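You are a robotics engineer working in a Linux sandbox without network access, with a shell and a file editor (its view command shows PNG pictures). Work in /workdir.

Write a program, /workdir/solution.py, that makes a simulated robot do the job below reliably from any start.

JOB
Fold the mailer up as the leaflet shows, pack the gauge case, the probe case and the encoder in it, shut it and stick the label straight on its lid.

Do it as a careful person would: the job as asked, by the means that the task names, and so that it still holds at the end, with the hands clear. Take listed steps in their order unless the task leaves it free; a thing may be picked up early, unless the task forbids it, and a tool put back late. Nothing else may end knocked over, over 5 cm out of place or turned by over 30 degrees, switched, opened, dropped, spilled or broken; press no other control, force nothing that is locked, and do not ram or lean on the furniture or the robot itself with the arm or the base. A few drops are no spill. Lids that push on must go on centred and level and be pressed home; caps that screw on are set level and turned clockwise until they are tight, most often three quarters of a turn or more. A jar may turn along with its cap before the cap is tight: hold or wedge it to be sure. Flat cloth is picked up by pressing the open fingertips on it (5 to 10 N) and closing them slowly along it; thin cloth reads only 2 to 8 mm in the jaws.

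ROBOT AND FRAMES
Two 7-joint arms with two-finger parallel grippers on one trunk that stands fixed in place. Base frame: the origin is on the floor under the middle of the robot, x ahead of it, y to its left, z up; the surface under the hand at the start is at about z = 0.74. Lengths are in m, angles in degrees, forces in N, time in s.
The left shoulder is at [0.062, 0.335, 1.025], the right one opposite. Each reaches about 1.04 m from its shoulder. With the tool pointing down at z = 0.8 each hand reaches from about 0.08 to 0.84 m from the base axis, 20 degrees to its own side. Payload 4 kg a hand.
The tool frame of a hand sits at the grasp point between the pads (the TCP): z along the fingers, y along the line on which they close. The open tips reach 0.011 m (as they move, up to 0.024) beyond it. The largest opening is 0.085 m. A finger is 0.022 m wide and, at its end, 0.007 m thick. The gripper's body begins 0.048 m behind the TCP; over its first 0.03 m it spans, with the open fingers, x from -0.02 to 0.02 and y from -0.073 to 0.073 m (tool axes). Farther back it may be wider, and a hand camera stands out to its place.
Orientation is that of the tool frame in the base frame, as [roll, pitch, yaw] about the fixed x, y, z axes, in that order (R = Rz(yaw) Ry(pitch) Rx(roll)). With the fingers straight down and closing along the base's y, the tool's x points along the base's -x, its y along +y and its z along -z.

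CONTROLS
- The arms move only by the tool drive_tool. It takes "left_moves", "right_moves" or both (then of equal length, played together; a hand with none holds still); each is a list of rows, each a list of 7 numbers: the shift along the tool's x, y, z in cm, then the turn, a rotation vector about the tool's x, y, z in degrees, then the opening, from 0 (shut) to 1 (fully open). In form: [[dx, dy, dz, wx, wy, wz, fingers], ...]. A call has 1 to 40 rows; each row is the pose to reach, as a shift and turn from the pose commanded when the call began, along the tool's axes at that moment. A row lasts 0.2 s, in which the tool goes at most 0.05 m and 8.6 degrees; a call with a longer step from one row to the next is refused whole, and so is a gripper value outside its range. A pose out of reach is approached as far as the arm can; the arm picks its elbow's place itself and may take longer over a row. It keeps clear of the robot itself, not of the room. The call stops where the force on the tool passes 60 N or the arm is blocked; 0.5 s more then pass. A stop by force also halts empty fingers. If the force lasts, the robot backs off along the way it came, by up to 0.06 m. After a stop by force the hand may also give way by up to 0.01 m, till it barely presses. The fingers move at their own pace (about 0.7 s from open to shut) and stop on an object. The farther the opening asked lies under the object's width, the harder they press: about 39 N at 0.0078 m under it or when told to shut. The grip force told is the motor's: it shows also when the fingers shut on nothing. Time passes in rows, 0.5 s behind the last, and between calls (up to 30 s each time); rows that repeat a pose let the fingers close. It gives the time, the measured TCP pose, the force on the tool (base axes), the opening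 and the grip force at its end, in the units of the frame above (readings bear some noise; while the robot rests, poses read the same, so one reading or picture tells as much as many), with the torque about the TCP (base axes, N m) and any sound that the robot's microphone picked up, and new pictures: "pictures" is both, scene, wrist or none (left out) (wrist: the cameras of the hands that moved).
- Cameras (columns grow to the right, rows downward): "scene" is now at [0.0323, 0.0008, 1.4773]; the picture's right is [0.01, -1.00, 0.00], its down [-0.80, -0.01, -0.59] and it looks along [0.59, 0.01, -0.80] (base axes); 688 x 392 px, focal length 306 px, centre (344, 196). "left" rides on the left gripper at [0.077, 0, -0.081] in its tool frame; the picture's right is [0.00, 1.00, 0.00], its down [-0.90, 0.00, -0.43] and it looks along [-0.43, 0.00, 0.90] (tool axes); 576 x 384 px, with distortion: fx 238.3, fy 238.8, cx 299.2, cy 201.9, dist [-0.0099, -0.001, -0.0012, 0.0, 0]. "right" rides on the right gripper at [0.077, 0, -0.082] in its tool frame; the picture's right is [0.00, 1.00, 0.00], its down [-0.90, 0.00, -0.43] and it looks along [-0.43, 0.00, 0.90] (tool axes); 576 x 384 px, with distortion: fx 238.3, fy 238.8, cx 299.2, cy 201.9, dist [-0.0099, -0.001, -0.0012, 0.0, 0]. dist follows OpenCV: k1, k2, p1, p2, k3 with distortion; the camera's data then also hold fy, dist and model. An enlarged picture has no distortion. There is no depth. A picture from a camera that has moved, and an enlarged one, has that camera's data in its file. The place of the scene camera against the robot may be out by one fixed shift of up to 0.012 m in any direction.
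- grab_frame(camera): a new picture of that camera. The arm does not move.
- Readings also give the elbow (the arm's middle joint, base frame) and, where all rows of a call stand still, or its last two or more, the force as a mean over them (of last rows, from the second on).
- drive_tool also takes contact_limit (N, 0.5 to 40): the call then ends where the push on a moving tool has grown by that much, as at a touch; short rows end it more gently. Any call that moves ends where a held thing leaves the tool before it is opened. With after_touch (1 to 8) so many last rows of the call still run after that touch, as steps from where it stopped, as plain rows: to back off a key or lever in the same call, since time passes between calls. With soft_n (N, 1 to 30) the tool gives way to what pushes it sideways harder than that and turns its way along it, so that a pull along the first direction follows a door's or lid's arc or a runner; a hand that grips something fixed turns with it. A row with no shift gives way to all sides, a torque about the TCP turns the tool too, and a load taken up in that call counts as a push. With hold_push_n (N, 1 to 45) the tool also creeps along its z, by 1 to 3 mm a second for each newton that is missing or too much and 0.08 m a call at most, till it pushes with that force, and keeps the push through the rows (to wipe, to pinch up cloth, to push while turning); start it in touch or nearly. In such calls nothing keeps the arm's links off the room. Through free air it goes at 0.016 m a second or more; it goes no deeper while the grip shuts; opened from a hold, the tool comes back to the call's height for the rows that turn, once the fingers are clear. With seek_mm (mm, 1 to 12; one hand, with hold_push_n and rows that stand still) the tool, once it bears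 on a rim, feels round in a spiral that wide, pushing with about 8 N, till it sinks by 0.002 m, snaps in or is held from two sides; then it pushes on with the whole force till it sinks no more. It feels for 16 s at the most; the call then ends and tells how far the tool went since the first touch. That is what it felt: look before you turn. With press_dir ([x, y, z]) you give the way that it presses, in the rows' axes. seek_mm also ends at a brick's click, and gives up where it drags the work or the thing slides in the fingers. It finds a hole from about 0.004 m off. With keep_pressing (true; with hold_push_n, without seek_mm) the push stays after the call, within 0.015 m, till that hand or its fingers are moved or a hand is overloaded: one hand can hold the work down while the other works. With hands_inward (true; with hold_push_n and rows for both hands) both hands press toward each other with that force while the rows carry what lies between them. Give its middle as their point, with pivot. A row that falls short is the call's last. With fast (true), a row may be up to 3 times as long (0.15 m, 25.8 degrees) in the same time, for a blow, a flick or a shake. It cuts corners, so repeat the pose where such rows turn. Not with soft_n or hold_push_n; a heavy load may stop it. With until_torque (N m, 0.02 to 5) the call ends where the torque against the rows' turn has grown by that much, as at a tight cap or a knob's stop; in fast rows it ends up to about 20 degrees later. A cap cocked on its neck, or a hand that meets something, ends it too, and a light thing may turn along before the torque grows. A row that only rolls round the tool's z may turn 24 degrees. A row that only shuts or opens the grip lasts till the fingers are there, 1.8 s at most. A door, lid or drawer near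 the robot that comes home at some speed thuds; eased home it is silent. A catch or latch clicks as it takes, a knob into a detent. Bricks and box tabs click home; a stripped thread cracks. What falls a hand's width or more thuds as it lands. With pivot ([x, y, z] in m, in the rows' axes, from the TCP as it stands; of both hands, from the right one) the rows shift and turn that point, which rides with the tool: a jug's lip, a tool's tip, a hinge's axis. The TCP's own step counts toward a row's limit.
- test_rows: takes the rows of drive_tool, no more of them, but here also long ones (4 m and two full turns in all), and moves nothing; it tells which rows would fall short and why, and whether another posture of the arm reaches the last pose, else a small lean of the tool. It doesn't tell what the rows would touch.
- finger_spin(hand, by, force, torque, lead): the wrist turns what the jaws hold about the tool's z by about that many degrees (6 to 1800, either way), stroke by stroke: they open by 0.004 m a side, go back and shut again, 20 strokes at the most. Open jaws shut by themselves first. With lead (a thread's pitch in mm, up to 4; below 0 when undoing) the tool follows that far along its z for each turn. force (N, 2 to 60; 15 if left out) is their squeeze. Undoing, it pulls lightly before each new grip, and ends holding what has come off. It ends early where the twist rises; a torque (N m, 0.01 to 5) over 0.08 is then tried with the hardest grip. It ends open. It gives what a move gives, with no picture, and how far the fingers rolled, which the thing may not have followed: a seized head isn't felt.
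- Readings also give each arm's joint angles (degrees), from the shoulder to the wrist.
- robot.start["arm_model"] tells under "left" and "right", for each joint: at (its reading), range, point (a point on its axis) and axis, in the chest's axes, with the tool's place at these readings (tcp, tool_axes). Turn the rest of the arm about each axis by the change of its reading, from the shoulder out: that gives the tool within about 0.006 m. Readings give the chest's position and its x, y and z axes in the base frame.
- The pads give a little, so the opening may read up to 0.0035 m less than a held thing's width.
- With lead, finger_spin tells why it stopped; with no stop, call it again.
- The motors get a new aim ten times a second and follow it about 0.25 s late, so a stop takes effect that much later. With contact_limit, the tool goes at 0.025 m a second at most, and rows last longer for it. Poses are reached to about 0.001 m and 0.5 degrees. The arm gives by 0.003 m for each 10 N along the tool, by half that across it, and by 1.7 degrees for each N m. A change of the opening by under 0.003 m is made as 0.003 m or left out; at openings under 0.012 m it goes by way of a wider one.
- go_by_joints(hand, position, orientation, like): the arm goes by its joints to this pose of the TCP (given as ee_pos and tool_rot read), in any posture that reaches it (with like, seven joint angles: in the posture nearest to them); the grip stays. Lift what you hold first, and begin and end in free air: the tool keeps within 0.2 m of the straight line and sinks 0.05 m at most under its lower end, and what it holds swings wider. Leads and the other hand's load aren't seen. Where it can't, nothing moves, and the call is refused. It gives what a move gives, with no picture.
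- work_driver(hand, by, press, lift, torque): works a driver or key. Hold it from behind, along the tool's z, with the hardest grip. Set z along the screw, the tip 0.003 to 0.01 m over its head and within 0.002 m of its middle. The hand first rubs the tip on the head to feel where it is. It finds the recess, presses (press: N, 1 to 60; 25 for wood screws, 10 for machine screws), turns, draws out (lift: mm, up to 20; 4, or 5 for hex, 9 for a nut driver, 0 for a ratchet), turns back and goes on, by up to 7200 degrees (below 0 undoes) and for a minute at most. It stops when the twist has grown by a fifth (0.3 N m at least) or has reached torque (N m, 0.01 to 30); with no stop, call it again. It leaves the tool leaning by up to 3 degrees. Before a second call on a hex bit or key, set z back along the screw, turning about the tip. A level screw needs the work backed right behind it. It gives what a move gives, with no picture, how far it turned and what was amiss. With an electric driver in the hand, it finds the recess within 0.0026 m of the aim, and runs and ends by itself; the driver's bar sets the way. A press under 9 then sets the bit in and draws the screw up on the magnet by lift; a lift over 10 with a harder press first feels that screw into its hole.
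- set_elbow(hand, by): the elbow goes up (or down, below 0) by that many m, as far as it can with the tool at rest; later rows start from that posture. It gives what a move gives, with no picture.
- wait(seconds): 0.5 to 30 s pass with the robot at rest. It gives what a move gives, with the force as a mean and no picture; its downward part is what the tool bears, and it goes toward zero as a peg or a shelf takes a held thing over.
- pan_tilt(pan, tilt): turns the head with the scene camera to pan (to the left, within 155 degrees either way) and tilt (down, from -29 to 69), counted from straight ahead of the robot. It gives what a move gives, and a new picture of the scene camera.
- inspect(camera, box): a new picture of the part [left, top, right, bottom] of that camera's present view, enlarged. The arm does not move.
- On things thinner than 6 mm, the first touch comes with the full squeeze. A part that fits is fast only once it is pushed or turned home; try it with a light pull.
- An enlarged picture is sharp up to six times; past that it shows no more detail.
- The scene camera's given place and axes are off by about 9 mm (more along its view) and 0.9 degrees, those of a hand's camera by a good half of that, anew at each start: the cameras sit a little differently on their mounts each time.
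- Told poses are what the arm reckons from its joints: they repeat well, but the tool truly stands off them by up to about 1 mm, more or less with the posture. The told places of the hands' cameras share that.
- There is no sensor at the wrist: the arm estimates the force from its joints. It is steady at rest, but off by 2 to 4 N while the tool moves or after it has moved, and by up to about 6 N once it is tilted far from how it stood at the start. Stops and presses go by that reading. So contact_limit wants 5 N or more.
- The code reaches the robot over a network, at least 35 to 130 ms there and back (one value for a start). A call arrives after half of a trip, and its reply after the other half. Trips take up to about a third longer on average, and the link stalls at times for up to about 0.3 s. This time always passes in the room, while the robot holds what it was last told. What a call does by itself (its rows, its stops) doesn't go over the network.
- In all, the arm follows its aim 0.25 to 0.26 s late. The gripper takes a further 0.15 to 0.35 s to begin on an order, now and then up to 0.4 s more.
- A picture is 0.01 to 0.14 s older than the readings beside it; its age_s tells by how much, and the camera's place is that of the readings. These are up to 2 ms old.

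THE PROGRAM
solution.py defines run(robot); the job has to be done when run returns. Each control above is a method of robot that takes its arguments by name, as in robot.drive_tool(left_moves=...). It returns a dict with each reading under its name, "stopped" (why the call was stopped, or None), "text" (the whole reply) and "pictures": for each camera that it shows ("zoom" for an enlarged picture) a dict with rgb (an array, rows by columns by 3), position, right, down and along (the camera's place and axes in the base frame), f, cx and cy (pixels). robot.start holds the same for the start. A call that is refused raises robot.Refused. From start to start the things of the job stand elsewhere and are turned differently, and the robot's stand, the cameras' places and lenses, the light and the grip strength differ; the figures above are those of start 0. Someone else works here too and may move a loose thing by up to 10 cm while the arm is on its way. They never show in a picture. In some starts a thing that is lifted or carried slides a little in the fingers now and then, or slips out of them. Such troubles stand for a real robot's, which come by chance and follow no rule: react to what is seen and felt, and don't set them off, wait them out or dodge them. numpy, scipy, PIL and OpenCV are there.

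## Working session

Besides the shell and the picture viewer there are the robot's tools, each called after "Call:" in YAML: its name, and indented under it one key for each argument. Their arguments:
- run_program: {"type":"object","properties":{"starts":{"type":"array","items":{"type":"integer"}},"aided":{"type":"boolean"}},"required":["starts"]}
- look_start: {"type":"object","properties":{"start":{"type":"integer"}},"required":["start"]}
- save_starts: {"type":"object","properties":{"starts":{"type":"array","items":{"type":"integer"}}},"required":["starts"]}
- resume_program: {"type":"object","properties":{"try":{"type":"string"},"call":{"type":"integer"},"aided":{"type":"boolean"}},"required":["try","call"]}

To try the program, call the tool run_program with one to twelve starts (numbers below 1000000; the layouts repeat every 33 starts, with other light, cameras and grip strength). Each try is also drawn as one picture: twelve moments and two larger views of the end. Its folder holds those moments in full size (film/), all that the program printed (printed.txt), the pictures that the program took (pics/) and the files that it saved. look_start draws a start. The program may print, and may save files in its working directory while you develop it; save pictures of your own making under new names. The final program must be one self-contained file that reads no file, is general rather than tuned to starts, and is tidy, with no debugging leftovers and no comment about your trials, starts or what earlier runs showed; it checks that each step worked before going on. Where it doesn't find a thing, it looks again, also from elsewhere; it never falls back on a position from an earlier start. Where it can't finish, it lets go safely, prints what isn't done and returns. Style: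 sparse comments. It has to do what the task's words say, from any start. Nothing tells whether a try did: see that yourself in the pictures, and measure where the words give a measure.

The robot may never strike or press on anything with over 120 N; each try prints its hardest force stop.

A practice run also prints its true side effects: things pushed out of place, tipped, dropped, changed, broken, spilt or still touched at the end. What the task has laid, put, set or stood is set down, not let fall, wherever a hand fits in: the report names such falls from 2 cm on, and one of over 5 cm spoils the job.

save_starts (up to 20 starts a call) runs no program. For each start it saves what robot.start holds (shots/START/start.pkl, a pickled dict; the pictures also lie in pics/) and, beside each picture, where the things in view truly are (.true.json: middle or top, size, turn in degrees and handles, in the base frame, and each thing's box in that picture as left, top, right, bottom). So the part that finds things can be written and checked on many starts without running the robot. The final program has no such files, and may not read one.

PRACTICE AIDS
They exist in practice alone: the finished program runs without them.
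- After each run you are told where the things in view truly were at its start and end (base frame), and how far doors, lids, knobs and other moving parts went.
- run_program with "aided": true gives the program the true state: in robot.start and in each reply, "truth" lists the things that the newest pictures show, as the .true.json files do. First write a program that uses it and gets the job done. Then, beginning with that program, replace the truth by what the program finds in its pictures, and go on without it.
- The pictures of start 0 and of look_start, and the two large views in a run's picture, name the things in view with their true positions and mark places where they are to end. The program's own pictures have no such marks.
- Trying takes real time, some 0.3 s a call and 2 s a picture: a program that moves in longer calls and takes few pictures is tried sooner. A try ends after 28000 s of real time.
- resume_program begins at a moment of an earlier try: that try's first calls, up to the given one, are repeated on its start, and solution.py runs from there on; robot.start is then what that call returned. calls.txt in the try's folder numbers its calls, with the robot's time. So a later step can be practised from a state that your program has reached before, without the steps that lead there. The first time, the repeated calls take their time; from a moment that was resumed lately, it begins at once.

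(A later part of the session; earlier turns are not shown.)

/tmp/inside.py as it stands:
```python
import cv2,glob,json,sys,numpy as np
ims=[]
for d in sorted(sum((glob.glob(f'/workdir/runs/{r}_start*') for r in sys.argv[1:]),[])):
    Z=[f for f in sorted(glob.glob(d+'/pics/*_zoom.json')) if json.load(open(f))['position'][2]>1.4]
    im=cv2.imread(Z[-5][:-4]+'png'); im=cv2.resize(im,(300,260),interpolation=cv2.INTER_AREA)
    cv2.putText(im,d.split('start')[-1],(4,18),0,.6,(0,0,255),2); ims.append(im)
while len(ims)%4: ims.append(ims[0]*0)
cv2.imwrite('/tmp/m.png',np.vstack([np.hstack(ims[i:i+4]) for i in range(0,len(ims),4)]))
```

View /tmp/m.png

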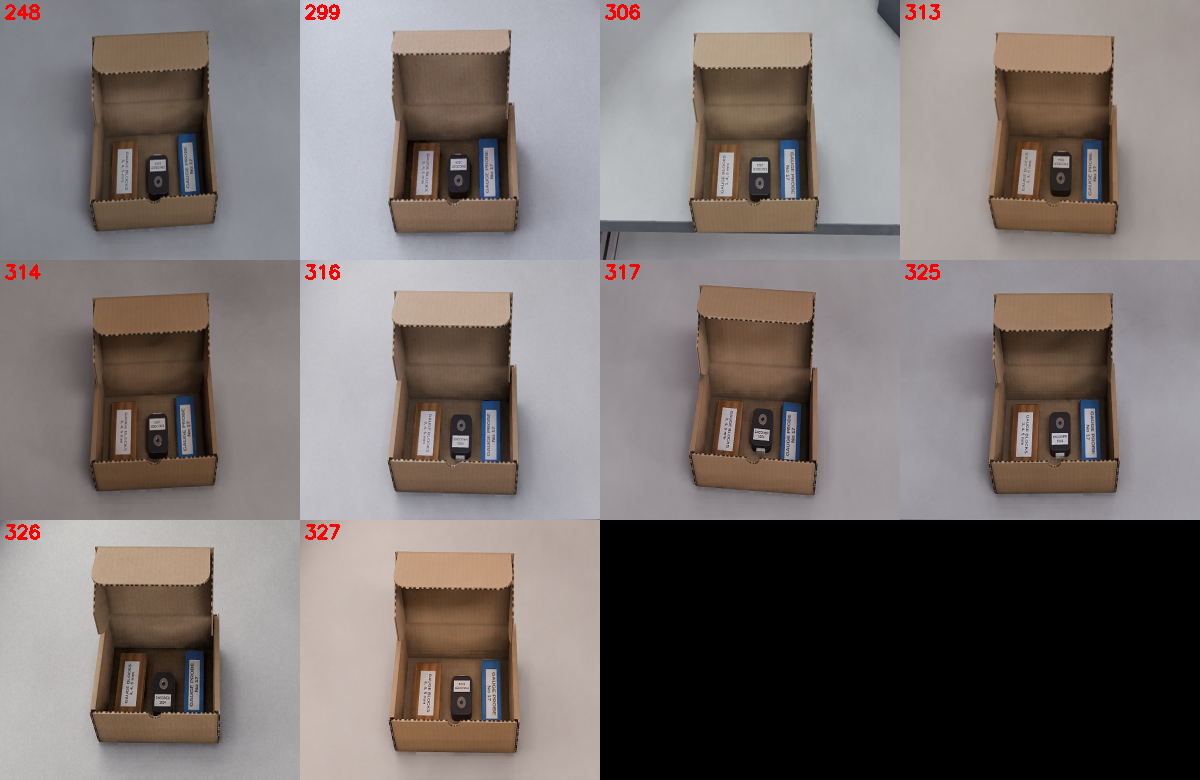

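Call:
run_program:
  starts: [330,331,332,333,334,335,336,337,338,339,340]

```text
start 330: the program ran to its end; ended at 1108 s after 474 calls; force stops 0; side effects: none; picture: runs/096_start330/film.png
truly, at the start (base frame, m): mailer middle [0.544, 0.034, 0.741], turned -117.0 degrees; gauge case middle [0.462, 0.451, 0.748], turned -179.0 degrees; mailer inside top [0.548, 0.032, 0.743], turned -117.0 degrees; probe case middle [0.443, 0.256, 0.748], turned 62.0 degrees; encoder middle [0.748, 0.432, 0.748], turned 147.0 degrees; label middle [0.566, -0.411, 0.815], turned -100.0 degrees; mailer right back ear middle [0.575, -0.133, 0.741], turned to 0.0 degrees (shut 90.0, open 0.0); mailer right outer wall middle [0.478, -0.096, 0.741], turned to -0.0 degrees (shut 90.0, open 0.0); mailer right wall top middle [0.46, -0.133, 0.741], turned to 0.0 degrees (shut 90.0, open 0.0); mailer right inner wall middle [0.442, -0.168, 0.741], turned to 0.0 degrees (shut 90.0, open 0.0); mailer back wall middle [0.637, -0.013, 0.741], turned to -0.0 degrees (shut 90.0, open 0.0); mailer right front ear middle [0.392, -0.04, 0.741], turned to -0.0 degrees (shut 90.0, open 0.0); mailer right lid wing middle [0.672, -0.171, 0.741], turned to 0.0 degrees (shut 90.0, open 0.0); mailer front wall middle [0.452, 0.081, 0.741], turned to 0.0 degrees (shut 90.0, open 0.0); mailer lid middle [0.729, -0.059, 0.741], turned to -0.0 degrees (shut 90.0, open 0.0); mailer left front ear middle [0.514, 0.201, 0.741], turned to -0.0 degrees (shut 90.0, open 0.0)
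truly, at the end (base frame, m): label middle [0.48, 0.016, 0.816], turned -93.0 degrees; mailer left wall top middle [0.492, 0.14, 0.817], turned to 89.1 degrees (shut 90.0, open 0.0); label feeder middle [0.599, -0.417, 0.777], turned -100.0 degrees; mailer left inner wall middle [0.492, 0.136, 0.78], turned to 90.4 degrees (shut 90.0, open 0.0); mailer right wall top middle [0.481, -0.07, 0.817], turned to 87.8 degrees (shut 90.0, open 0.0); mailer right outer wall middle [0.481, -0.073, 0.779], turned to 89.6 degrees (shut 90.0, open 0.0); mailer lid middle [0.487, 0.035, 0.814], turned to 91.1 degrees (shut 90.0, open 0.0); mailer right inner wall middle [0.482, -0.066, 0.78], turned to 91.7 degrees (shut 90.0, open 0.0)
truly, parts that move: mailer right back ear turns from 90 (shut) to 0 (open) degrees: 0 at the start, -78.8 to 168.3 on the way, 89.6 at the end; mailer right outer wall turns from 90 (shut) to 0 (open) degrees: -0 at the start, -0 to 90.4 on the way, 89.6 at the end; mailer right wall top turns from 90 (shut) to 0 (open) degrees: 0 at the start, 0 to 90.4 on the way, 87.8 at the end; mailer right inner wall turns from 90 (shut) to 0 (open) degrees: 0 at the start, -0.1 to 125.7 on the way, 91.7 at the end; mailer back wall turns from 90 (shut) to 0 (open) degrees: -0 at the start, -0 to 162 on the way, 91 at the end; mailer right front ear turns from 90 (shut) to 0 (open) degrees: -0 at the start, -78.3 to 170 on the way, 89.6 at the end; mailer right lid wing turns from 90 (shut) to 0 (open) degrees: 0 at the start, -0.1 to 172 on the way, 91.4 at the end; mailer front wall turns from 90 (shut) to 0 (open) degrees: 0 at the start, -0.1 to 161.6 on the way, 89.4 at the end
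The mailer is folded, packed, shut and labelled.

start 331: the program ran to its end; ended at 1045 s after 434 calls; force stops 0; side effects: none; picture: runs/096_start331/film.png
truly, at the start (base frame, m): mailer middle [0.485, 0.015, 0.741], turned -103.0 degrees; gauge case middle [0.587, 0.337, 0.748], turned -172.0 degrees; mailer inside top [0.489, 0.014, 0.743], turned -103.0 degrees; probe case middle [0.864, 0.309, 0.748], turned 111.0 degrees; encoder middle [0.798, 0.15, 0.748], turned -101.0 degrees; label middle [0.653, -0.362, 0.815], turned -65.0 degrees; mailer right back ear middle [0.556, -0.139, 0.741], turned to 0.0 degrees (shut 90.0, open 0.0); mailer right outer wall middle [0.453, -0.127, 0.741], turned to -0.0 degrees (shut 90.0, open 0.0); mailer right wall top middle [0.444, -0.167, 0.741], turned to 0.0 degrees (shut 90.0, open 0.0); mailer right inner wall middle [0.436, -0.207, 0.741], turned to 0.0 degrees (shut 90.0, open 0.0); mailer right lid wing middle [0.66, -0.152, 0.741], turned to 0.0 degrees (shut 90.0, open 0.0); mailer back wall middle [0.587, -0.007, 0.741], turned to -0.0 degrees (shut 90.0, open 0.0); mailer left inner wall middle [0.534, 0.237, 0.741], turned to 0.0 degrees (shut 90.0, open 0.0); mailer right front ear middle [0.355, -0.094, 0.741], turned to -0.0 degrees (shut 90.0, open 0.0); mailer lid middle [0.687, -0.03, 0.741], turned to -0.0 degrees (shut 90.0, open 0.0); mailer left wall top middle [0.526, 0.198, 0.741], turned to 0.0 degrees (shut 90.0, open 0.0)
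truly, at the end (base frame, m): label middle [0.489, 0.012, 0.816], turned -93.0 degrees; mailer left wall top middle [0.499, 0.138, 0.817], turned to 90.2 degrees (shut 90.0, open 0.0); mailer left inner wall middle [0.499, 0.135, 0.779], turned to 89.2 degrees (shut 90.0, open 0.0); mailer right wall top middle [0.49, -0.072, 0.817], turned to 89.1 degrees (shut 90.0, open 0.0); label feeder middle [0.683, -0.348, 0.777], turned -65.0 degrees; mailer right outer wall middle [0.49, -0.075, 0.779], turned to 89.6 degrees (shut 90.0, open 0.0); mailer right lid wing middle [0.491, -0.063, 0.786], turned to 92.2 degrees (shut 90.0, open 0.0); mailer right inner wall middle [0.49, -0.068, 0.78], turned to 90.3 degrees (shut 90.0, open 0.0); mailer lid middle [0.495, 0.033, 0.814], turned to 91.1 degrees (shut 90.0, open 0.0)
truly, parts that move: mailer right back ear turns from 90 (shut) to 0 (open) degrees: 0 at the start, -78.9 to 166.7 on the way, 89.6 at the end; mailer right outer wall turns from 90 (shut) to 0 (open) degrees: -0 at the start, -0 to 90.4 on the way, 89.6 at the end; mailer right wall top turns from 90 (shut) to 0 (open) degrees: 0 at the start, 0 to 91.9 on the way, 89.1 at the end; mailer right inner wall turns from 90 (shut) to 0 (open) degrees: 0 at the start, 0 to 123.2 on the way, 90.3 at the end; mailer right lid wing turns from 90 (shut) to 0 (open) degrees: 0 at the start, 0 to 172 on the way, 92.2 at the end; mailer back wall turns from 90 (shut) to 0 (open) degrees: -0 at the start, -0 to 161.9 on the way, 90.9 at the end; mailer left inner wall turns from 90 (shut) to 0 (open) degrees: 0 at the start, -0.1 to 122.9 on the way, 89.2 at the end; mailer right front ear turns from 90 (shut) to 0 (open) degrees: -0 at the start, -78.3 to 169.9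 on the way, 89.6 at the end
The mailer is folded, packed, shut and labelled.

start 332: the program ran to its end; ended at 1025 s after 440 calls; force stops 0; side effects: none; picture: runs/096_start332/film.png
truly, at the start (base frame, m): mailer middle [0.49, 0.131, 0.741], turned -103.0 degrees; gauge case middle [0.695, 0.289, 0.748], turned -147.0 degrees; mailer inside top [0.494, 0.13, 0.743], turned -103.0 degrees; probe case middle [0.843, 0.319, 0.748], turned 131.0 degrees; encoder middle [0.711, 0.498, 0.748], turned 82.0 degrees; label middle [0.774, -0.35, 0.815], turned -125.0 degrees; mailer left inner wall middle [0.54, 0.352, 0.741], turned to 0.0 degrees (shut 90.0, open 0.0); mailer left wall top middle [0.531, 0.313, 0.741], turned to 0.0 degrees (shut 90.0, open 0.0); mailer left outer wall middle [0.522, 0.273, 0.741], turned to -0.0 degrees (shut 90.0, open 0.0); mailer right inner wall middle [0.44, -0.091, 0.741], turned to 0.0 degrees (shut 90.0, open 0.0); mailer left front ear middle [0.42, 0.285, 0.741], turned to -0.0 degrees (shut 90.0, open 0.0); mailer right wall top middle [0.449, -0.051, 0.741], turned to 0.0 degrees (shut 90.0, open 0.0); mailer right outer wall middle [0.458, -0.012, 0.741], turned to -0.0 degrees (shut 90.0, open 0.0); mailer left back ear middle [0.62, 0.24, 0.741], turned to 0.0 degrees (shut 90.0, open 0.0); mailer right back ear middle [0.56, -0.024, 0.741], turned to 0.0 degrees (shut 90.0, open 0.0); mailer right front ear middle [0.36, 0.022, 0.741], turned to -0.0 degrees (shut 90.0, open 0.0)
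truly, at the end (base frame, m): label middle [0.473, 0.015, 0.816], turned -91.0 degrees; mailer left wall top middle [0.48, 0.14, 0.817], turned to 88.2 degrees (shut 90.0, open 0.0); mailer left outer wall middle [0.48, 0.143, 0.779], turned to 89.6 degrees (shut 90.0, open 0.0); mailer left inner wall middle [0.48, 0.136, 0.78], turned to 91.3 degrees (shut 90.0, open 0.0); mailer right wall top middle [0.476, -0.07, 0.817], turned to 88.7 degrees (shut 90.0, open 0.0); mailer right outer wall middle [0.476, -0.074, 0.779], turned to 89.6 degrees (shut 90.0, open 0.0); mailer lid middle [0.478, 0.035, 0.814], turned to 91.0 degrees (shut 90.0, open 0.0); mailer right inner wall middle [0.476, -0.067, 0.78], turned to 90.8 degrees (shut 90.0, open 0.0)
truly, parts that move: mailer left inner wall turns from 90 (shut) to 0 (open) degrees: 0 at the start, -0.1 to 124.7 on the way, 91.3 at the end; mailer left wall top turns from 90 (shut) to 0 (open) degrees: 0 at the start, -0.5 to 91 on the way, 88.2 at the end; mailer left outer wall turns from 90 (shut) to 0 (open) degrees: -0 at the start, -0.1 to 90.4 on the way, 89.6 at the end; mailer right inner wall turns from 90 (shut) to 0 (open) degrees: 0 at the start, -0.1 to 123.9 on the way, 90.8 at the end; mailer left front ear turns from 90 (shut) to 0 (open) degrees: -0 at the start, -78 to 167.9 on the way, 89.6 at the end; mailer right wall top turns from 90 (shut) to 0 (open) degrees: 0 at the start, 0 to 91.8 on the way, 88.7 at the end; mailer right outer wall turns from 90 (shut) to 0 (open) degrees: -0 at the start, -0 to 90.4 on the way, 89.6 at the end; mailer left back ear turns from 90 (shut) to 0 (open) degrees: 0 at the start, -78.8 to 170 on the way, 89.6 at the end
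The mailer is folded, packed, shut and labelled.

start 333: the program ran to its end; ended at 1074 s after 452 calls; force stops 0; side effects: none; picture: runs/096_start333/film.png
truly, at the start (base frame, m): mailer middle [0.467, -0.064, 0.741], turned -121.0 degrees; gauge case middle [0.475, 0.337, 0.748], turned 158.0 degrees; mailer inside top [0.47, -0.066, 0.743], turned -121.0 degrees; probe case middle [0.779, 0.094, 0.748], turned 108.0 degrees; encoder middle [0.603, 0.234, 0.748], turned 127.0 degrees; label middle [0.473, -0.495, 0.815], turned -93.0 degrees; mailer right back ear middle [0.486, -0.233, 0.741], turned to 0.0 degrees (shut 90.0, open 0.0); mailer back wall middle [0.556, -0.117, 0.741], turned to -0.0 degrees (shut 90.0, open 0.0); mailer right lid wing middle [0.581, -0.278, 0.741], turned to 0.0 degrees (shut 90.0, open 0.0); mailer right outer wall middle [0.392, -0.19, 0.741], turned to -0.0 degrees (shut 90.0, open 0.0); mailer lid middle [0.644, -0.17, 0.741], turned to -0.0 degrees (shut 90.0, open 0.0); mailer right wall top middle [0.372, -0.225, 0.741], turned to 0.0 degrees (shut 90.0, open 0.0); mailer left front ear middle [0.447, 0.104, 0.741], turned to -0.0 degrees (shut 90.0, open 0.0); mailer right inner wall middle [0.351, -0.26, 0.741], turned to 0.0 degrees (shut 90.0, open 0.0); mailer left wall top middle [0.562, 0.096, 0.741], turned to 0.0 degrees (shut 90.0, open 0.0); mailer left outer wall middle [0.541, 0.061, 0.741], turned to -0.0 degrees (shut 90.0, open 0.0)
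truly, at the end (base frame, m): label middle [0.433, 0.009, 0.816], turned -91.0 degrees; label feeder middle [0.506, -0.496, 0.777], turned -93.0 degrees; mailer left wall top middle [0.441, 0.135, 0.817], turned to 89.5 degrees (shut 90.0, open 0.0); mailer left outer wall middle [0.441, 0.139, 0.779], turned to 89.6 degrees (shut 90.0, open 0.0); mailer left inner wall middle [0.441, 0.132, 0.78], turned to 90.0 degrees (shut 90.0, open 0.0); mailer right wall top middle [0.435, -0.075, 0.817], turned to 89.0 degrees (shut 90.0, open 0.0); mailer right outer wall middle [0.435, -0.078, 0.779], turned to 89.6 degrees (shut 90.0, open 0.0); mailer right lid wing middle [0.436, -0.066, 0.786], turned to 91.5 degrees (shut 90.0, open 0.0); mailer right inner wall middle [0.435, -0.071, 0.78], turned to 90.4 degrees (shut 90.0, open 0.0); mailer lid middle [0.439, 0.03, 0.814], turned to 91.4 degrees (shut 90.0, open 0.0)
truly, parts that move: mailer right back ear turns from 90 (shut) to 0 (open) degrees: 0 at the start, -78.9 to 163 on the way, 89.6 at the end; mailer back wall turns from 90 (shut) to 0 (open) degrees: -0 at the start, -0 to 162.1 on the way, 90.6 at the end; mailer right lid wing turns from 90 (shut) to 0 (open) degrees: 0 at the start, 0 to 172 on the way, 91.5 at the end; mailer right outer wall turns from 90 (shut) to 0 (open) degrees: -0 at the start, -0 to 90.3 on the way, 89.6 at the end; mailer lid turns from 90 (shut) to 0 (open) degrees: -0 at the start, -64.7 to 91.5 on the way, 91.4 at the end; mailer right wall top turns from 90 (shut) to 0 (open) degrees: 0 at the start, 0 to 91.6 on the way, 89 at the end; mailer left front ear turns from 90 (shut) to 0 (open) degrees: -0 at the start, -78.6 to 169.2 on the way, 89.6 at the end; mailer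 right inner wall turns from 90 (shut) to 0 (open) degrees: 0 at the start, -0.1 to 122.1 on the way, 90.4 at the end
The mailer is folded, packed, shut and labelled.

start 334: the program ran to its end; ended at 1015 s after 422 calls; force stops 0; side effects: none; picture: runs/096_start334/film.png
truly, at the start (base frame, m): mailer middle [0.53, 0.155, 0.741], turned -86.0 degrees; gauge case middle [0.379, 0.362, 0.748], turned 54.0 degrees; mailer inside top [0.534, 0.155, 0.743], turned -86.0 degrees; probe case middle [0.662, 0.407, 0.748], turned -144.0 degrees; encoder middle [0.495, 0.584, 0.748], turned -109.0 degrees; label middle [0.693, -0.249, 0.815], turned -98.0 degrees; mailer left inner wall middle [0.514, 0.381, 0.741], turned to 0.0 degrees (shut 90.0, open 0.0); mailer left wall top middle [0.517, 0.341, 0.741], turned to 0.0 degrees (shut 90.0, open 0.0); mailer left outer wall middle [0.52, 0.301, 0.741], turned to 0.0 degrees (shut 90.0, open 0.0); mailer left front ear middle [0.418, 0.282, 0.741], turned to -0.0 degrees (shut 90.0, open 0.0); mailer left back ear middle [0.623, 0.297, 0.741], turned to 0.0 degrees (shut 90.0, open 0.0); mailer right front ear middle [0.437, 0.013, 0.741], turned to -0.0 degrees (shut 90.0, open 0.0); mailer front wall middle [0.427, 0.148, 0.741], turned to 0.0 degrees (shut 90.0, open 0.0); mailer right outer wall middle [0.541, 0.009, 0.741], turned to 0.0 degrees (shut 90.0, open 0.0); mailer right wall top middle [0.543, -0.031, 0.741], turned to 0.0 degrees (shut 90.0, open 0.0); mailer right inner wall middle [0.546, -0.072, 0.741], turned to 0.0 degrees (shut 90.0, open 0.0)
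truly, at the end (base frame, m): label middle [0.441, 0.011, 0.816], turned -87.0 degrees; mailer left wall top middle [0.437, 0.139, 0.817], turned to 89.0 degrees (shut 90.0, open 0.0); mailer left outer wall middle [0.436, 0.142, 0.779], turned to 89.6 degrees (shut 90.0, open 0.0); mailer left inner wall middle [0.437, 0.135, 0.78], turned to 90.4 degrees (shut 90.0, open 0.0); mailer right wall top middle [0.447, -0.071, 0.817], turned to 89.6 degrees (shut 90.0, open 0.0); mailer right outer wall middle [0.447, -0.075, 0.779], turned to 89.6 degrees (shut 90.0, open 0.0); mailer lid middle [0.442, 0.034, 0.814], turned to 91.0 degrees (shut 90.0, open 0.0); mailer right inner wall middle [0.447, -0.068, 0.78], turned to 89.8 degrees (shut 90.0, open 0.0)
truly, parts that move: mailer left inner wall turns from 90 (shut) to 0 (open) degrees: 0 at the start, -0.1 to 125.2 on the way, 90.4 at the end; mailer left wall top turns from 90 (shut) to 0 (open) degrees: 0 at the start, 0 to 91.9 on the way, 89 at the end; mailer left outer wall turns from 90 (shut) to 0 (open) degrees: 0 at the start, 0 to 90.4 on the way, 89.6 at the end; mailer left front ear turns from 90 (shut) to 0 (open) degrees: -0 at the start, -76.8 to 169.9 on the way, 89.6 at the end; mailer left back ear turns from 90 (shut) to 0 (open) degrees: 0 at the start, -78.8 to 170.2 on the way, 89.6 at the end; mailer right front ear turns from 90 (shut) to 0 (open) degrees: -0 at the start, -76.8 to 170.1 on the way, 89.6 at the end; mailer front wall turns from 90 (shut) to 0 (open) degrees: 0 at the start, -0.1 to 161.2 on the way, 89.3 at the end; mailer right outer wall turns from 90 (shut) to 0 (open) degrees: 0 at the start, 0 to 90.3 on the way, 89.6 at the end
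The mailer is folded, packed, shut and labelled.

start 335: the program ran to its end; ended at 995 s after 442 calls; force stops 0; side effects: none; picture: runs/096_start335/film.png
truly, at the start (base frame, m): mailer middle [0.579, 0.082, 0.741], turned -69.0 degrees; gauge case middle [0.547, 0.515, 0.748], turned -40.0 degrees; mailer inside top [0.583, 0.084, 0.743], turned -69.0 degrees; probe case middle [0.707, 0.519, 0.748], turned 115.0 degrees; encoder middle [0.825, 0.357, 0.748], turned -91.0 degrees; label middle [0.75, -0.313, 0.815], turned -66.0 degrees; mailer left inner wall middle [0.497, 0.294, 0.741], turned to 0.0 degrees (shut 90.0, open 0.0); mailer left wall top middle [0.511, 0.256, 0.741], turned to 0.0 degrees (shut 90.0, open 0.0); mailer left outer wall middle [0.526, 0.218, 0.741], turned to -0.0 degrees (shut 90.0, open 0.0); mailer left back ear middle [0.626, 0.245, 0.741], turned to 0.0 degrees (shut 90.0, open 0.0); mailer left front ear middle [0.435, 0.171, 0.741], turned to -0.0 degrees (shut 90.0, open 0.0); mailer left lid wing middle [0.727, 0.274, 0.741], turned to 0.0 degrees (shut 90.0, open 0.0); mailer front wall middle [0.483, 0.044, 0.741], turned to 0.0 degrees (shut 90.0, open 0.0); mailer back wall middle [0.676, 0.12, 0.741], turned to -0.0 degrees (shut 90.0, open 0.0); mailer right front ear middle [0.533, -0.081, 0.741], turned to -0.0 degrees (shut 90.0, open 0.0); mailer lid middle [0.772, 0.157, 0.741], turned to -0.0 degrees (shut 90.0, open 0.0)
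truly, at the end (base frame, m): label middle [0.482, 0.012, 0.816], turned -91.0 degrees; mailer left wall top middle [0.485, 0.137, 0.817], turned to 88.2 degrees (shut 90.0, open 0.0); mailer left outer wall middle [0.485, 0.14, 0.779], turned to 89.6 degrees (shut 90.0, open 0.0); mailer left inner wall middle [0.485, 0.133, 0.78], turned to 91.3 degrees (shut 90.0, open 0.0); mailer right wall top middle [0.48, -0.073, 0.817], turned to 88.6 degrees (shut 90.0, open 0.0); mailer right outer wall middle [0.48, -0.077, 0.779], turned to 89.6 degrees (shut 90.0, open 0.0); mailer right inner wall middle [0.48, -0.069, 0.78], turned to 90.8 degrees (shut 90.0, open 0.0); mailer lid middle [0.483, 0.032, 0.814], turned to 91.1 degrees (shut 90.0, open 0.0)
truly, parts that move: mailer left inner wall turns from 90 (shut) to 0 (open) degrees: 0 at the start, -0.1 to 123.6 on the way, 91.3 at the end; mailer left wall top turns from 90 (shut) to 0 (open) degrees: 0 at the start, 0 to 91.1 on the way, 88.2 at the end; mailer left outer wall turns from 90 (shut) to 0 (open) degrees: -0 at the start, -0 to 90.4 on the way, 89.6 at the end; mailer left back ear turns from 90 (shut) to 0 (open) degrees: 0 at the start, -78.9 to 170.2 on the way, 89.6 at the end; mailer left front ear turns from 90 (shut) to 0 (open) degrees: -0 at the start, -78.1 to 171.1 on the way, 89.6 at the end; mailer left lid wing turns from 90 (shut) to 0 (open) degrees: 0 at the start, -0.3 to 172 on the way, 92.5 at the end; mailer front wall turns from 90 (shut) to 0 (open) degrees: 0 at the start, -0.7 to 161.6 on the way, 89.3 at the end; mailer back wall turns from 90 (shut) to 0 (open) degrees: -0 at the start, -0 to 161.9 on the way, 91 at the end
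The mailer is folded, packed, shut and labelled.

start 336: the program ran to its end; ended at 1033 s after 437 calls; force stops 0; side effects: none; picture: runs/096_start336/film.png
truly, at the start (base frame, m): mailer middle [0.596, -0.049, 0.741], turned -107.0 degrees; gauge case middle [0.506, 0.299, 0.748], turned -20.0 degrees; mailer inside top [0.6, -0.05, 0.743], turned -107.0 degrees; probe case middle [0.723, 0.469, 0.748], turned -101.0 degrees; encoder middle [0.712, 0.332, 0.748], turned 137.0 degrees; label middle [0.631, -0.369, 0.815], turned -81.0 degrees; mailer right outer wall middle [0.553, -0.188, 0.741], turned to -0.0 degrees (shut 90.0, open 0.0); mailer right wall top middle [0.541, -0.227, 0.741], turned to 0.0 degrees (shut 90.0, open 0.0); mailer right front ear middle [0.458, -0.148, 0.741], turned to -0.0 degrees (shut 90.0, open 0.0); mailer right inner wall middle [0.529, -0.266, 0.741], turned to 0.0 degrees (shut 90.0, open 0.0); mailer right back ear middle [0.654, -0.209, 0.741], turned to 0.0 degrees (shut 90.0, open 0.0); mailer front wall middle [0.497, -0.018, 0.741], turned to 0.0 degrees (shut 90.0, open 0.0); label feeder middle [0.663, -0.363, 0.777], turned -81.0 degrees; mailer back wall middle [0.696, -0.08, 0.741], turned to -0.0 degrees (shut 90.0, open 0.0); mailer left front ear middle [0.538, 0.11, 0.741], turned to -0.0 degrees (shut 90.0, open 0.0); mailer right lid wing middle [0.757, -0.23, 0.741], turned to 0.0 degrees (shut 90.0, open 0.0)
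truly, at the end (base frame, m): label middle [0.499, 0.011, 0.816], turned -90.0 degrees; mailer left wall top middle [0.501, 0.14, 0.817], turned to 88.1 degrees (shut 90.0, open 0.0); mailer left inner wall middle [0.501, 0.136, 0.78], turned to 91.3 degrees (shut 90.0, open 0.0); label feeder middle [0.663, -0.363, 0.777], turned -81.0 degrees; mailer right wall top middle [0.5, -0.07, 0.817], turned to 89.2 degrees (shut 90.0, open 0.0); mailer right outer wall middle [0.5, -0.074, 0.779], turned to 89.6 degrees (shut 90.0, open 0.0); mailer lid middle [0.501, 0.035, 0.814], turned to 91.1 degrees (shut 90.0, open 0.0); mailer right inner wall middle [0.5, -0.066, 0.78], turned to 90.3 degrees (shut 90.0, open 0.0)
truly, parts that move: mailer right outer wall turns from 90 (shut) to 0 (open) degrees: -0 at the start, -0 to 90.4 on the way, 89.6 at the end; mailer right wall top turns from 90 (shut) to 0 (open) degrees: 0 at the start, 0 to 92.4 on the way, 89.2 at the end; mailer right front ear turns from 90 (shut) to 0 (open) degrees: -0 at the start, -78.3 to 171 on the way, 89.6 at the end; mailer right inner wall turns from 90 (shut) to 0 (open) degrees: 0 at the start, -0.1 to 122.6 on the way, 90.3 at the end; mailer right back ear turns from 90 (shut) to 0 (open) degrees: 0 at the start, -78.8 to 165.5 on the way, 89.6 at the end; mailer front wall turns from 90 (shut) to 0 (open) degrees: 0 at the start, -0.2 to 161.6 on the way, 89.4 at the end; mailer back wall turns from 90 (shut) to 0 (open) degrees: -0 at the start, -0 to 162 on the way, 91 at the end; mailer left front ear turns from 90 (shut) to 0 (open) degrees: -0 at the start, -78.3 to 172 on the way, 89.6 at the end
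The mailer is folded, packed, shut and labelled.

start 337: the program ran to its end; ended at 1043 s after 435 calls; force stops 0; side effects: none; picture: runs/096_start337/film.png
truly, at the start (base frame, m): mailer middle [0.496, -0.074, 0.741], turned -94.0 degrees; gauge case middle [0.62, 0.312, 0.748], turned 23.0 degrees; mailer inside top [0.5, -0.074, 0.743], turned -94.0 degrees; probe case middle [0.775, 0.289, 0.748], turned -19.0 degrees; encoder middle [0.824, 0.079, 0.748], turned -120.0 degrees; label middle [0.754, -0.33, 0.815], turned -83.0 degrees; mailer left inner wall middle [0.512, 0.152, 0.741], turned to 0.0 degrees (shut 90.0, open 0.0); mailer right outer wall middle [0.485, -0.22, 0.741], turned to -0.0 degrees (shut 90.0, open 0.0); mailer right wall top middle [0.483, -0.261, 0.741], turned to 0.0 degrees (shut 90.0, open 0.0); mailer right inner wall middle [0.48, -0.301, 0.741], turned to 0.0 degrees (shut 90.0, open 0.0); mailer right back ear middle [0.589, -0.216, 0.741], turned to 0.0 degrees (shut 90.0, open 0.0); mailer left wall top middle [0.509, 0.112, 0.741], turned to 0.0 degrees (shut 90.0, open 0.0); mailer right front ear middle [0.384, -0.202, 0.741], turned to -0.0 degrees (shut 90.0, open 0.0); mailer left outer wall middle [0.506, 0.071, 0.741], turned to -0.0 degrees (shut 90.0, open 0.0); mailer left front ear middle [0.403, 0.068, 0.741], turned to -0.0 degrees (shut 90.0, open 0.0); mailer back wall middle [0.6, -0.081, 0.741], turned to -0.0 degrees (shut 90.0, open 0.0)
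truly, at the end (base frame, m): label middle [0.48, 0.011, 0.816], turned -92.0 degrees; mailer left wall top middle [0.484, 0.137, 0.816], turned to 92.2 degrees (shut 90.0, open 0.0); mailer left outer wall middle [0.484, 0.14, 0.779], turned to 89.6 degrees (shut 90.0, open 0.0); mailer left inner wall middle [0.484, 0.133, 0.779], turned to 87.3 degrees (shut 90.0, open 0.0); mailer right wall top middle [0.478, -0.073, 0.817], turned to 90.1 degrees (shut 90.0, open 0.0); mailer right outer wall middle [0.478, -0.077, 0.779], turned to 89.6 degrees (shut 90.0, open 0.0); mailer right inner wall middle [0.478, -0.07, 0.78], turned to 89.4 degrees (shut 90.0, open 0.0); mailer lid middle [0.482, 0.032, 0.814], turned to 91.3 degrees (shut 90.0, open 0.0)
truly, parts that move: mailer left inner wall turns from 90 (shut) to 0 (open) degrees: 0 at the start, -0.1 to 110 on the way, 87.3 at the end; mailer right outer wall turns from 90 (shut) to 0 (open) degrees: -0 at the start, -0 to 90.3 on the way, 89.6 at the end; mailer right wall top turns from 90 (shut) to 0 (open) degrees: 0 at the start, 0 to 93.2 on the way, 90.1 at the end; mailer right inner wall turns from 90 (shut) to 0 (open) degrees: 0 at the start, -0.1 to 119.9 on the way, 89.4 at the end; mailer right back ear turns from 90 (shut) to 0 (open) degrees: 0 at the start, -78.8 to 166.3 on the way, 89.6 at the end; mailer left wall top turns from 90 (shut) to 0 (open) degrees: 0 at the start, 0 to 94.5 on the way, 92.2 at the end; mailer right front ear turns from 90 (shut) to 0 (open) degrees: -0 at the start, -78.1 to 169.5 on the way, 89.6 at the end; mailer left outer wall turns from 90 (shut) to 0 (open) degrees: -0 at the start, -0 to 90.3 on the way, 89.6 at the end
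The mailer is folded, packed, shut and labelled.

start 338: the program ran to its end; ended at 1052 s after 437 calls; force stops 0; side effects: none; picture: runs/096_start338/film.png
truly, at the start (base frame, m): mailer middle [0.558, 0.203, 0.741], turned -139.0 degrees; gauge case middle [0.436, 0.497, 0.748], turned -153.0 degrees; mailer inside top [0.561, 0.2, 0.743], turned -139.0 degrees; probe case middle [0.655, 0.496, 0.748], turned -129.0 degrees; encoder middle [0.808, 0.408, 0.748], turned -92.0 degrees; label middle [0.455, -0.395, 0.815], turned -82.0 degrees; mailer right inner wall middle [0.388, 0.053, 0.741], turned to 0.0 degrees (shut 90.0, open 0.0); mailer right wall top middle [0.418, 0.079, 0.741], turned to 0.0 degrees (shut 90.0, open 0.0); mailer right outer wall middle [0.449, 0.106, 0.741], turned to 0.0 degrees (shut 90.0, open 0.0); mailer right back ear middle [0.525, 0.036, 0.741], turned to 0.0 degrees (shut 90.0, open 0.0); mailer right front ear middle [0.389, 0.191, 0.741], turned to -0.0 degrees (shut 90.0, open 0.0); mailer right lid wing middle [0.601, -0.036, 0.741], turned to 0.0 degrees (shut 90.0, open 0.0); mailer left front ear middle [0.592, 0.369, 0.741], turned to -0.0 degrees (shut 90.0, open 0.0); mailer front wall middle [0.49, 0.281, 0.741], turned to 0.0 degrees (shut 90.0, open 0.0); mailer back wall middle [0.627, 0.124, 0.741], turned to -0.0 degrees (shut 90.0, open 0.0)
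truly, at the end (base frame, m): label middle [0.432, 0.018, 0.816], turned -93.0 degrees; label feeder middle [0.488, -0.39, 0.777], turned -82.0 degrees; mailer left wall top middle [0.444, 0.144, 0.816], turned to 90.8 degrees (shut 90.0, open 0.0); mailer left inner wall middle [0.444, 0.14, 0.779], turned to 88.6 degrees (shut 90.0, open 0.0); mailer right wall top middle [0.433, -0.066, 0.816], turned to 92.6 degrees (shut 90.0, open 0.0); mailer lid middle [0.439, 0.039, 0.814], turned to 91.2 degrees (shut 90.0, open 0.0); mailer right outer wall middle [0.432, -0.069, 0.779], turned to 89.7 degrees (shut 90.0, open 0.0); mailer right lid wing middle [0.434, -0.056, 0.786], turned to 92.6 degrees (shut 90.0, open 0.0); mailer right inner wall middle [0.433, -0.062, 0.779], turned to 86.8 degrees (shut 90.0, open 0.0)
truly, parts that move: mailer right inner wall turns from 90 (shut) to 0 (open) degrees: 0 at the start, -0.1 to 102 on the way, 86.8 at the end; mailer right wall top turns from 90 (shut) to 0 (open) degrees: 0 at the start, 0 to 94 on the way, 92.6 at the end; mailer right outer wall turns from 90 (shut) to 0 (open) degrees: 0 at the start, -0.1 to 90.3 on the way, 89.7 at the end; mailer right back ear turns from 90 (shut) to 0 (open) degrees: 0 at the start, -78.8 to 163.8 on the way, 89.6 at the end; mailer right front ear turns from 90 (shut) to 0 (open) degrees: -0 at the start, -78.6 to 169.7 on the way, 89.6 at the end; mailer right lid wing turns from 90 (shut) to 0 (open) degrees: 0 at the start, 0 to 172 on the way, 92.6 at the end; mailer left front ear turns from 90 (shut) to 0 (open) degrees: -0 at the start, -78.6 to 171.9 on the way, 89.6 at the end; mailer front wall turns from 90 (shut) to 0 (open) degrees: 0 at the start, -0.5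 to 161.7 on the way, 89.4 at the end
The mailer is folded, packed, shut and labelled.

start 339: the program ran to its end; ended at 984 s after 420 calls; force stops 0; side effects: none; picture: runs/096_start339/film.png
truly, at the start (base frame, m): mailer middle [0.535, 0.011, 0.741], turned -88.0 degrees; gauge case middle [0.569, 0.414, 0.748], turned -107.0 degrees; mailer inside top [0.539, 0.012, 0.743], turned -88.0 degrees; probe case middle [0.703, 0.258, 0.748], turned -161.0 degrees; encoder middle [0.857, 0.191, 0.748], turned 159.0 degrees; label middle [0.756, -0.345, 0.815], turned -51.0 degrees; mailer right wall top middle [0.543, -0.175, 0.741], turned to 0.0 degrees (shut 90.0, open 0.0); mailer right inner wall middle [0.545, -0.216, 0.741], turned to 0.0 degrees (shut 90.0, open 0.0); mailer right outer wall middle [0.541, -0.134, 0.741], turned to -0.0 degrees (shut 90.0, open 0.0); mailer right front ear middle [0.438, -0.128, 0.741], turned to -0.0 degrees (shut 90.0, open 0.0); mailer right back ear middle [0.643, -0.119, 0.741], turned to 0.0 degrees (shut 90.0, open 0.0); mailer front wall middle [0.431, 0.007, 0.741], turned to 0.0 degrees (shut 90.0, open 0.0); mailer left inner wall middle [0.525, 0.238, 0.741], turned to 0.0 degrees (shut 90.0, open 0.0); mailer left wall top middle [0.527, 0.198, 0.741], turned to 0.0 degrees (shut 90.0, open 0.0); mailer back wall middle [0.639, 0.016, 0.741], turned to -0.0 degrees (shut 90.0, open 0.0); mailer right lid wing middle [0.747, -0.105, 0.741], turned to 0.0 degrees (shut 90.0, open 0.0)
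truly, at the end (base frame, m): label middle [0.483, 0.01, 0.816], turned -90.0 degrees; mailer left wall top middle [0.484, 0.138, 0.817], turned to 87.9 degrees (shut 90.0, open 0.0); mailer left inner wall middle [0.484, 0.134, 0.78], turned to 91.6 degrees (shut 90.0, open 0.0); mailer right wall top middle [0.483, -0.072, 0.817], turned to 88.8 degrees (shut 90.0, open 0.0); mailer right outer wall middle [0.483, -0.076, 0.779], turned to 89.6 degrees (shut 90.0, open 0.0); mailer right lid wing middle [0.484, -0.064, 0.786], turned to 90.9 degrees (shut 90.0, open 0.0); mailer right inner wall middle [0.483, -0.069, 0.78], turned to 90.7 degrees (shut 90.0, open 0.0); mailer lid middle [0.484, 0.033, 0.814], turned to 91.0 degrees (shut 90.0, open 0.0)
truly, parts that move: mailer right wall top turns from 90 (shut) to 0 (open) degrees: 0 at the start, 0 to 91.6 on the way, 88.8 at the end; mailer right inner wall turns from 90 (shut) to 0 (open) degrees: 0 at the start, -0.1 to 124.7 on the way, 90.7 at the end; mailer right outer wall turns from 90 (shut) to 0 (open) degrees: -0 at the start, -0 to 90.4 on the way, 89.6 at the end; mailer right front ear turns from 90 (shut) to 0 (open) degrees: -0 at the start, -78.7 to 170.9 on the way, 89.6 at the end; mailer right back ear turns from 90 (shut) to 0 (open) degrees: 0 at the start, -78.8 to 163 on the way, 89.6 at the end; mailer front wall turns from 90 (shut) to 0 (open) degrees: 0 at the start, -0.6 to 161.7 on the way, 89.3 at the end; mailer left inner wall turns from 90 (shut) to 0 (open) degrees: 0 at the start, -0.1 to 123.9 on the way, 91.6 at the end; mailer left wall top turns from 90 (shut) to 0 (open) degrees: 0 at the start, -0.8 to 90.4 on the way, 87.9 at the end
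The mailer is folded, packed, shut and labelled.

start 340: the program ran to its end; ended at 1028 s after 438 calls; force stops 0; side effects: none; picture: runs/096_start340/film.png
truly, at the start (base frame, m): mailer middle [0.546, 0.031, 0.741], turned -70.0 degrees; gauge case middle [0.576, 0.514, 0.748], turned 6.0 degrees; mailer inside top [0.55, 0.032, 0.743], turned -70.0 degrees; probe case middle [0.813, 0.379, 0.748], turned 40.0 degrees; encoder middle [0.515, 0.364, 0.748], turned 69.0 degrees; label middle [0.742, -0.219, 0.815], turned -106.0 degrees; mailer right front ear middle [0.496, -0.131, 0.741], turned to -0.0 degrees (shut 90.0, open 0.0); mailer left inner wall middle [0.469, 0.244, 0.741], turned to 0.0 degrees (shut 90.0, open 0.0); mailer front wall middle [0.449, -0.005, 0.741], turned to 0.0 degrees (shut 90.0, open 0.0); mailer left wall top middle [0.482, 0.206, 0.741], turned to 0.0 degrees (shut 90.0, open 0.0); mailer right outer wall middle [0.596, -0.106, 0.741], turned to -0.0 degrees (shut 90.0, open 0.0); mailer left outer wall middle [0.496, 0.168, 0.741], turned to -0.0 degrees (shut 90.0, open 0.0); mailer right wall top middle [0.61, -0.145, 0.741], turned to 0.0 degrees (shut 90.0, open 0.0); mailer right inner wall middle [0.624, -0.183, 0.741], turned to 0.0 degrees (shut 90.0, open 0.0); mailer left back ear middle [0.597, 0.193, 0.741], turned to 0.0 degrees (shut 90.0, open 0.0); mailer left front ear middle [0.404, 0.123, 0.741], turned to -0.0 degrees (shut 90.0, open 0.0)
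truly, at the end (base frame, m): label middle [0.495, 0.032, 0.816], turned -90.0 degrees; mailer left wall top middle [0.497, 0.159, 0.816], turned to 90.4 degrees (shut 90.0, open 0.0); mailer left outer wall middle [0.497, 0.162, 0.779], turned to 89.6 degrees (shut 90.0, open 0.0); mailer left inner wall middle [0.497, 0.155, 0.779], turned to 89.1 degrees (shut 90.0, open 0.0); mailer right wall top middle [0.498, -0.051, 0.817], turned to 89.1 degrees (shut 90.0, open 0.0); mailer lid middle [0.498, 0.054, 0.814], turned to 91.1 degrees (shut 90.0, open 0.0); mailer front wall middle [0.43, 0.054, 0.779], turned to 89.4 degrees (shut 90.0, open 0.0); mailer tuck flap middle [0.434, 0.054, 0.778], turned to 88.6 degrees (shut 90.0, open 0.0); mailer right outer wall middle [0.498, -0.055, 0.779], turned to 89.6 degrees (shut 90.0, open 0.0)
truly, parts that move: mailer right front ear turns from 90 (shut) to 0 (open) degrees: -0 at the start, -78.8 to 169.7 on the way, 89.6 at the end; mailer left inner wall turns from 90 (shut) to 0 (open) degrees: 0 at the start, -0.1 to 123.7 on the way, 89.1 at the end; mailer front wall turns from 90 (shut) to 0 (open) degrees: 0 at the start, -0.2 to 161.9 on the way, 89.4 at the end; mailer left wall top turns from 90 (shut) to 0 (open) degrees: 0 at the start, 0 to 93.2 on the way, 90.4 at the end; mailer right outer wall turns from 90 (shut) to 0 (open) degrees: -0 at the start, -0 to 90.4 on the way, 89.6 at the end; mailer left outer wall turns from 90 (shut) to 0 (open) degrees: -0 at the start, -0 to 90.4 on the way, 89.6 at the end; mailer right wall top turns from 90 (shut) to 0 (open) degrees: 0 at the start, 0 to 92.3 on the way, 89.1 at the end; mailer right inner wall turns from 90 (shut) to 0 (open) degrees: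 0 at the start, -0.1 to 124.5 on the way, 90.3 at the end
The mailer is folded, packed, shut and labelled.
```

```bash
cd /workdir; python3 /tmp/inside.py 096; for d in runs/096_start*; do echo "$d: $(cat $d/printed.txt | tr '\n' '|')"; done
```

```text
runs/096_start330: The mailer is folded, packed, shut and labelled.|
runs/096_start331: The mailer is folded, packed, shut and labelled.|
runs/096_start332: The mailer is folded, packed, shut and labelled.|
runs/096_start333: The mailer is folded, packed, shut and labelled.|
runs/096_start334: The mailer is folded, packed, shut and labelled.|
runs/096_start335: The mailer is folded, packed, shut and labelled.|
runs/096_start336: The mailer is folded, packed, shut and labelled.|
runs/096_start337: The mailer is folded, packed, shut and labelled.|
runs/096_start338: The mailer is folded, packed, shut and labelled.|
runs/096_start339: The mailer is folded, packed, shut and labelled.|
runs/096_start340: The mailer is folded, packed, shut and labelled.|
```

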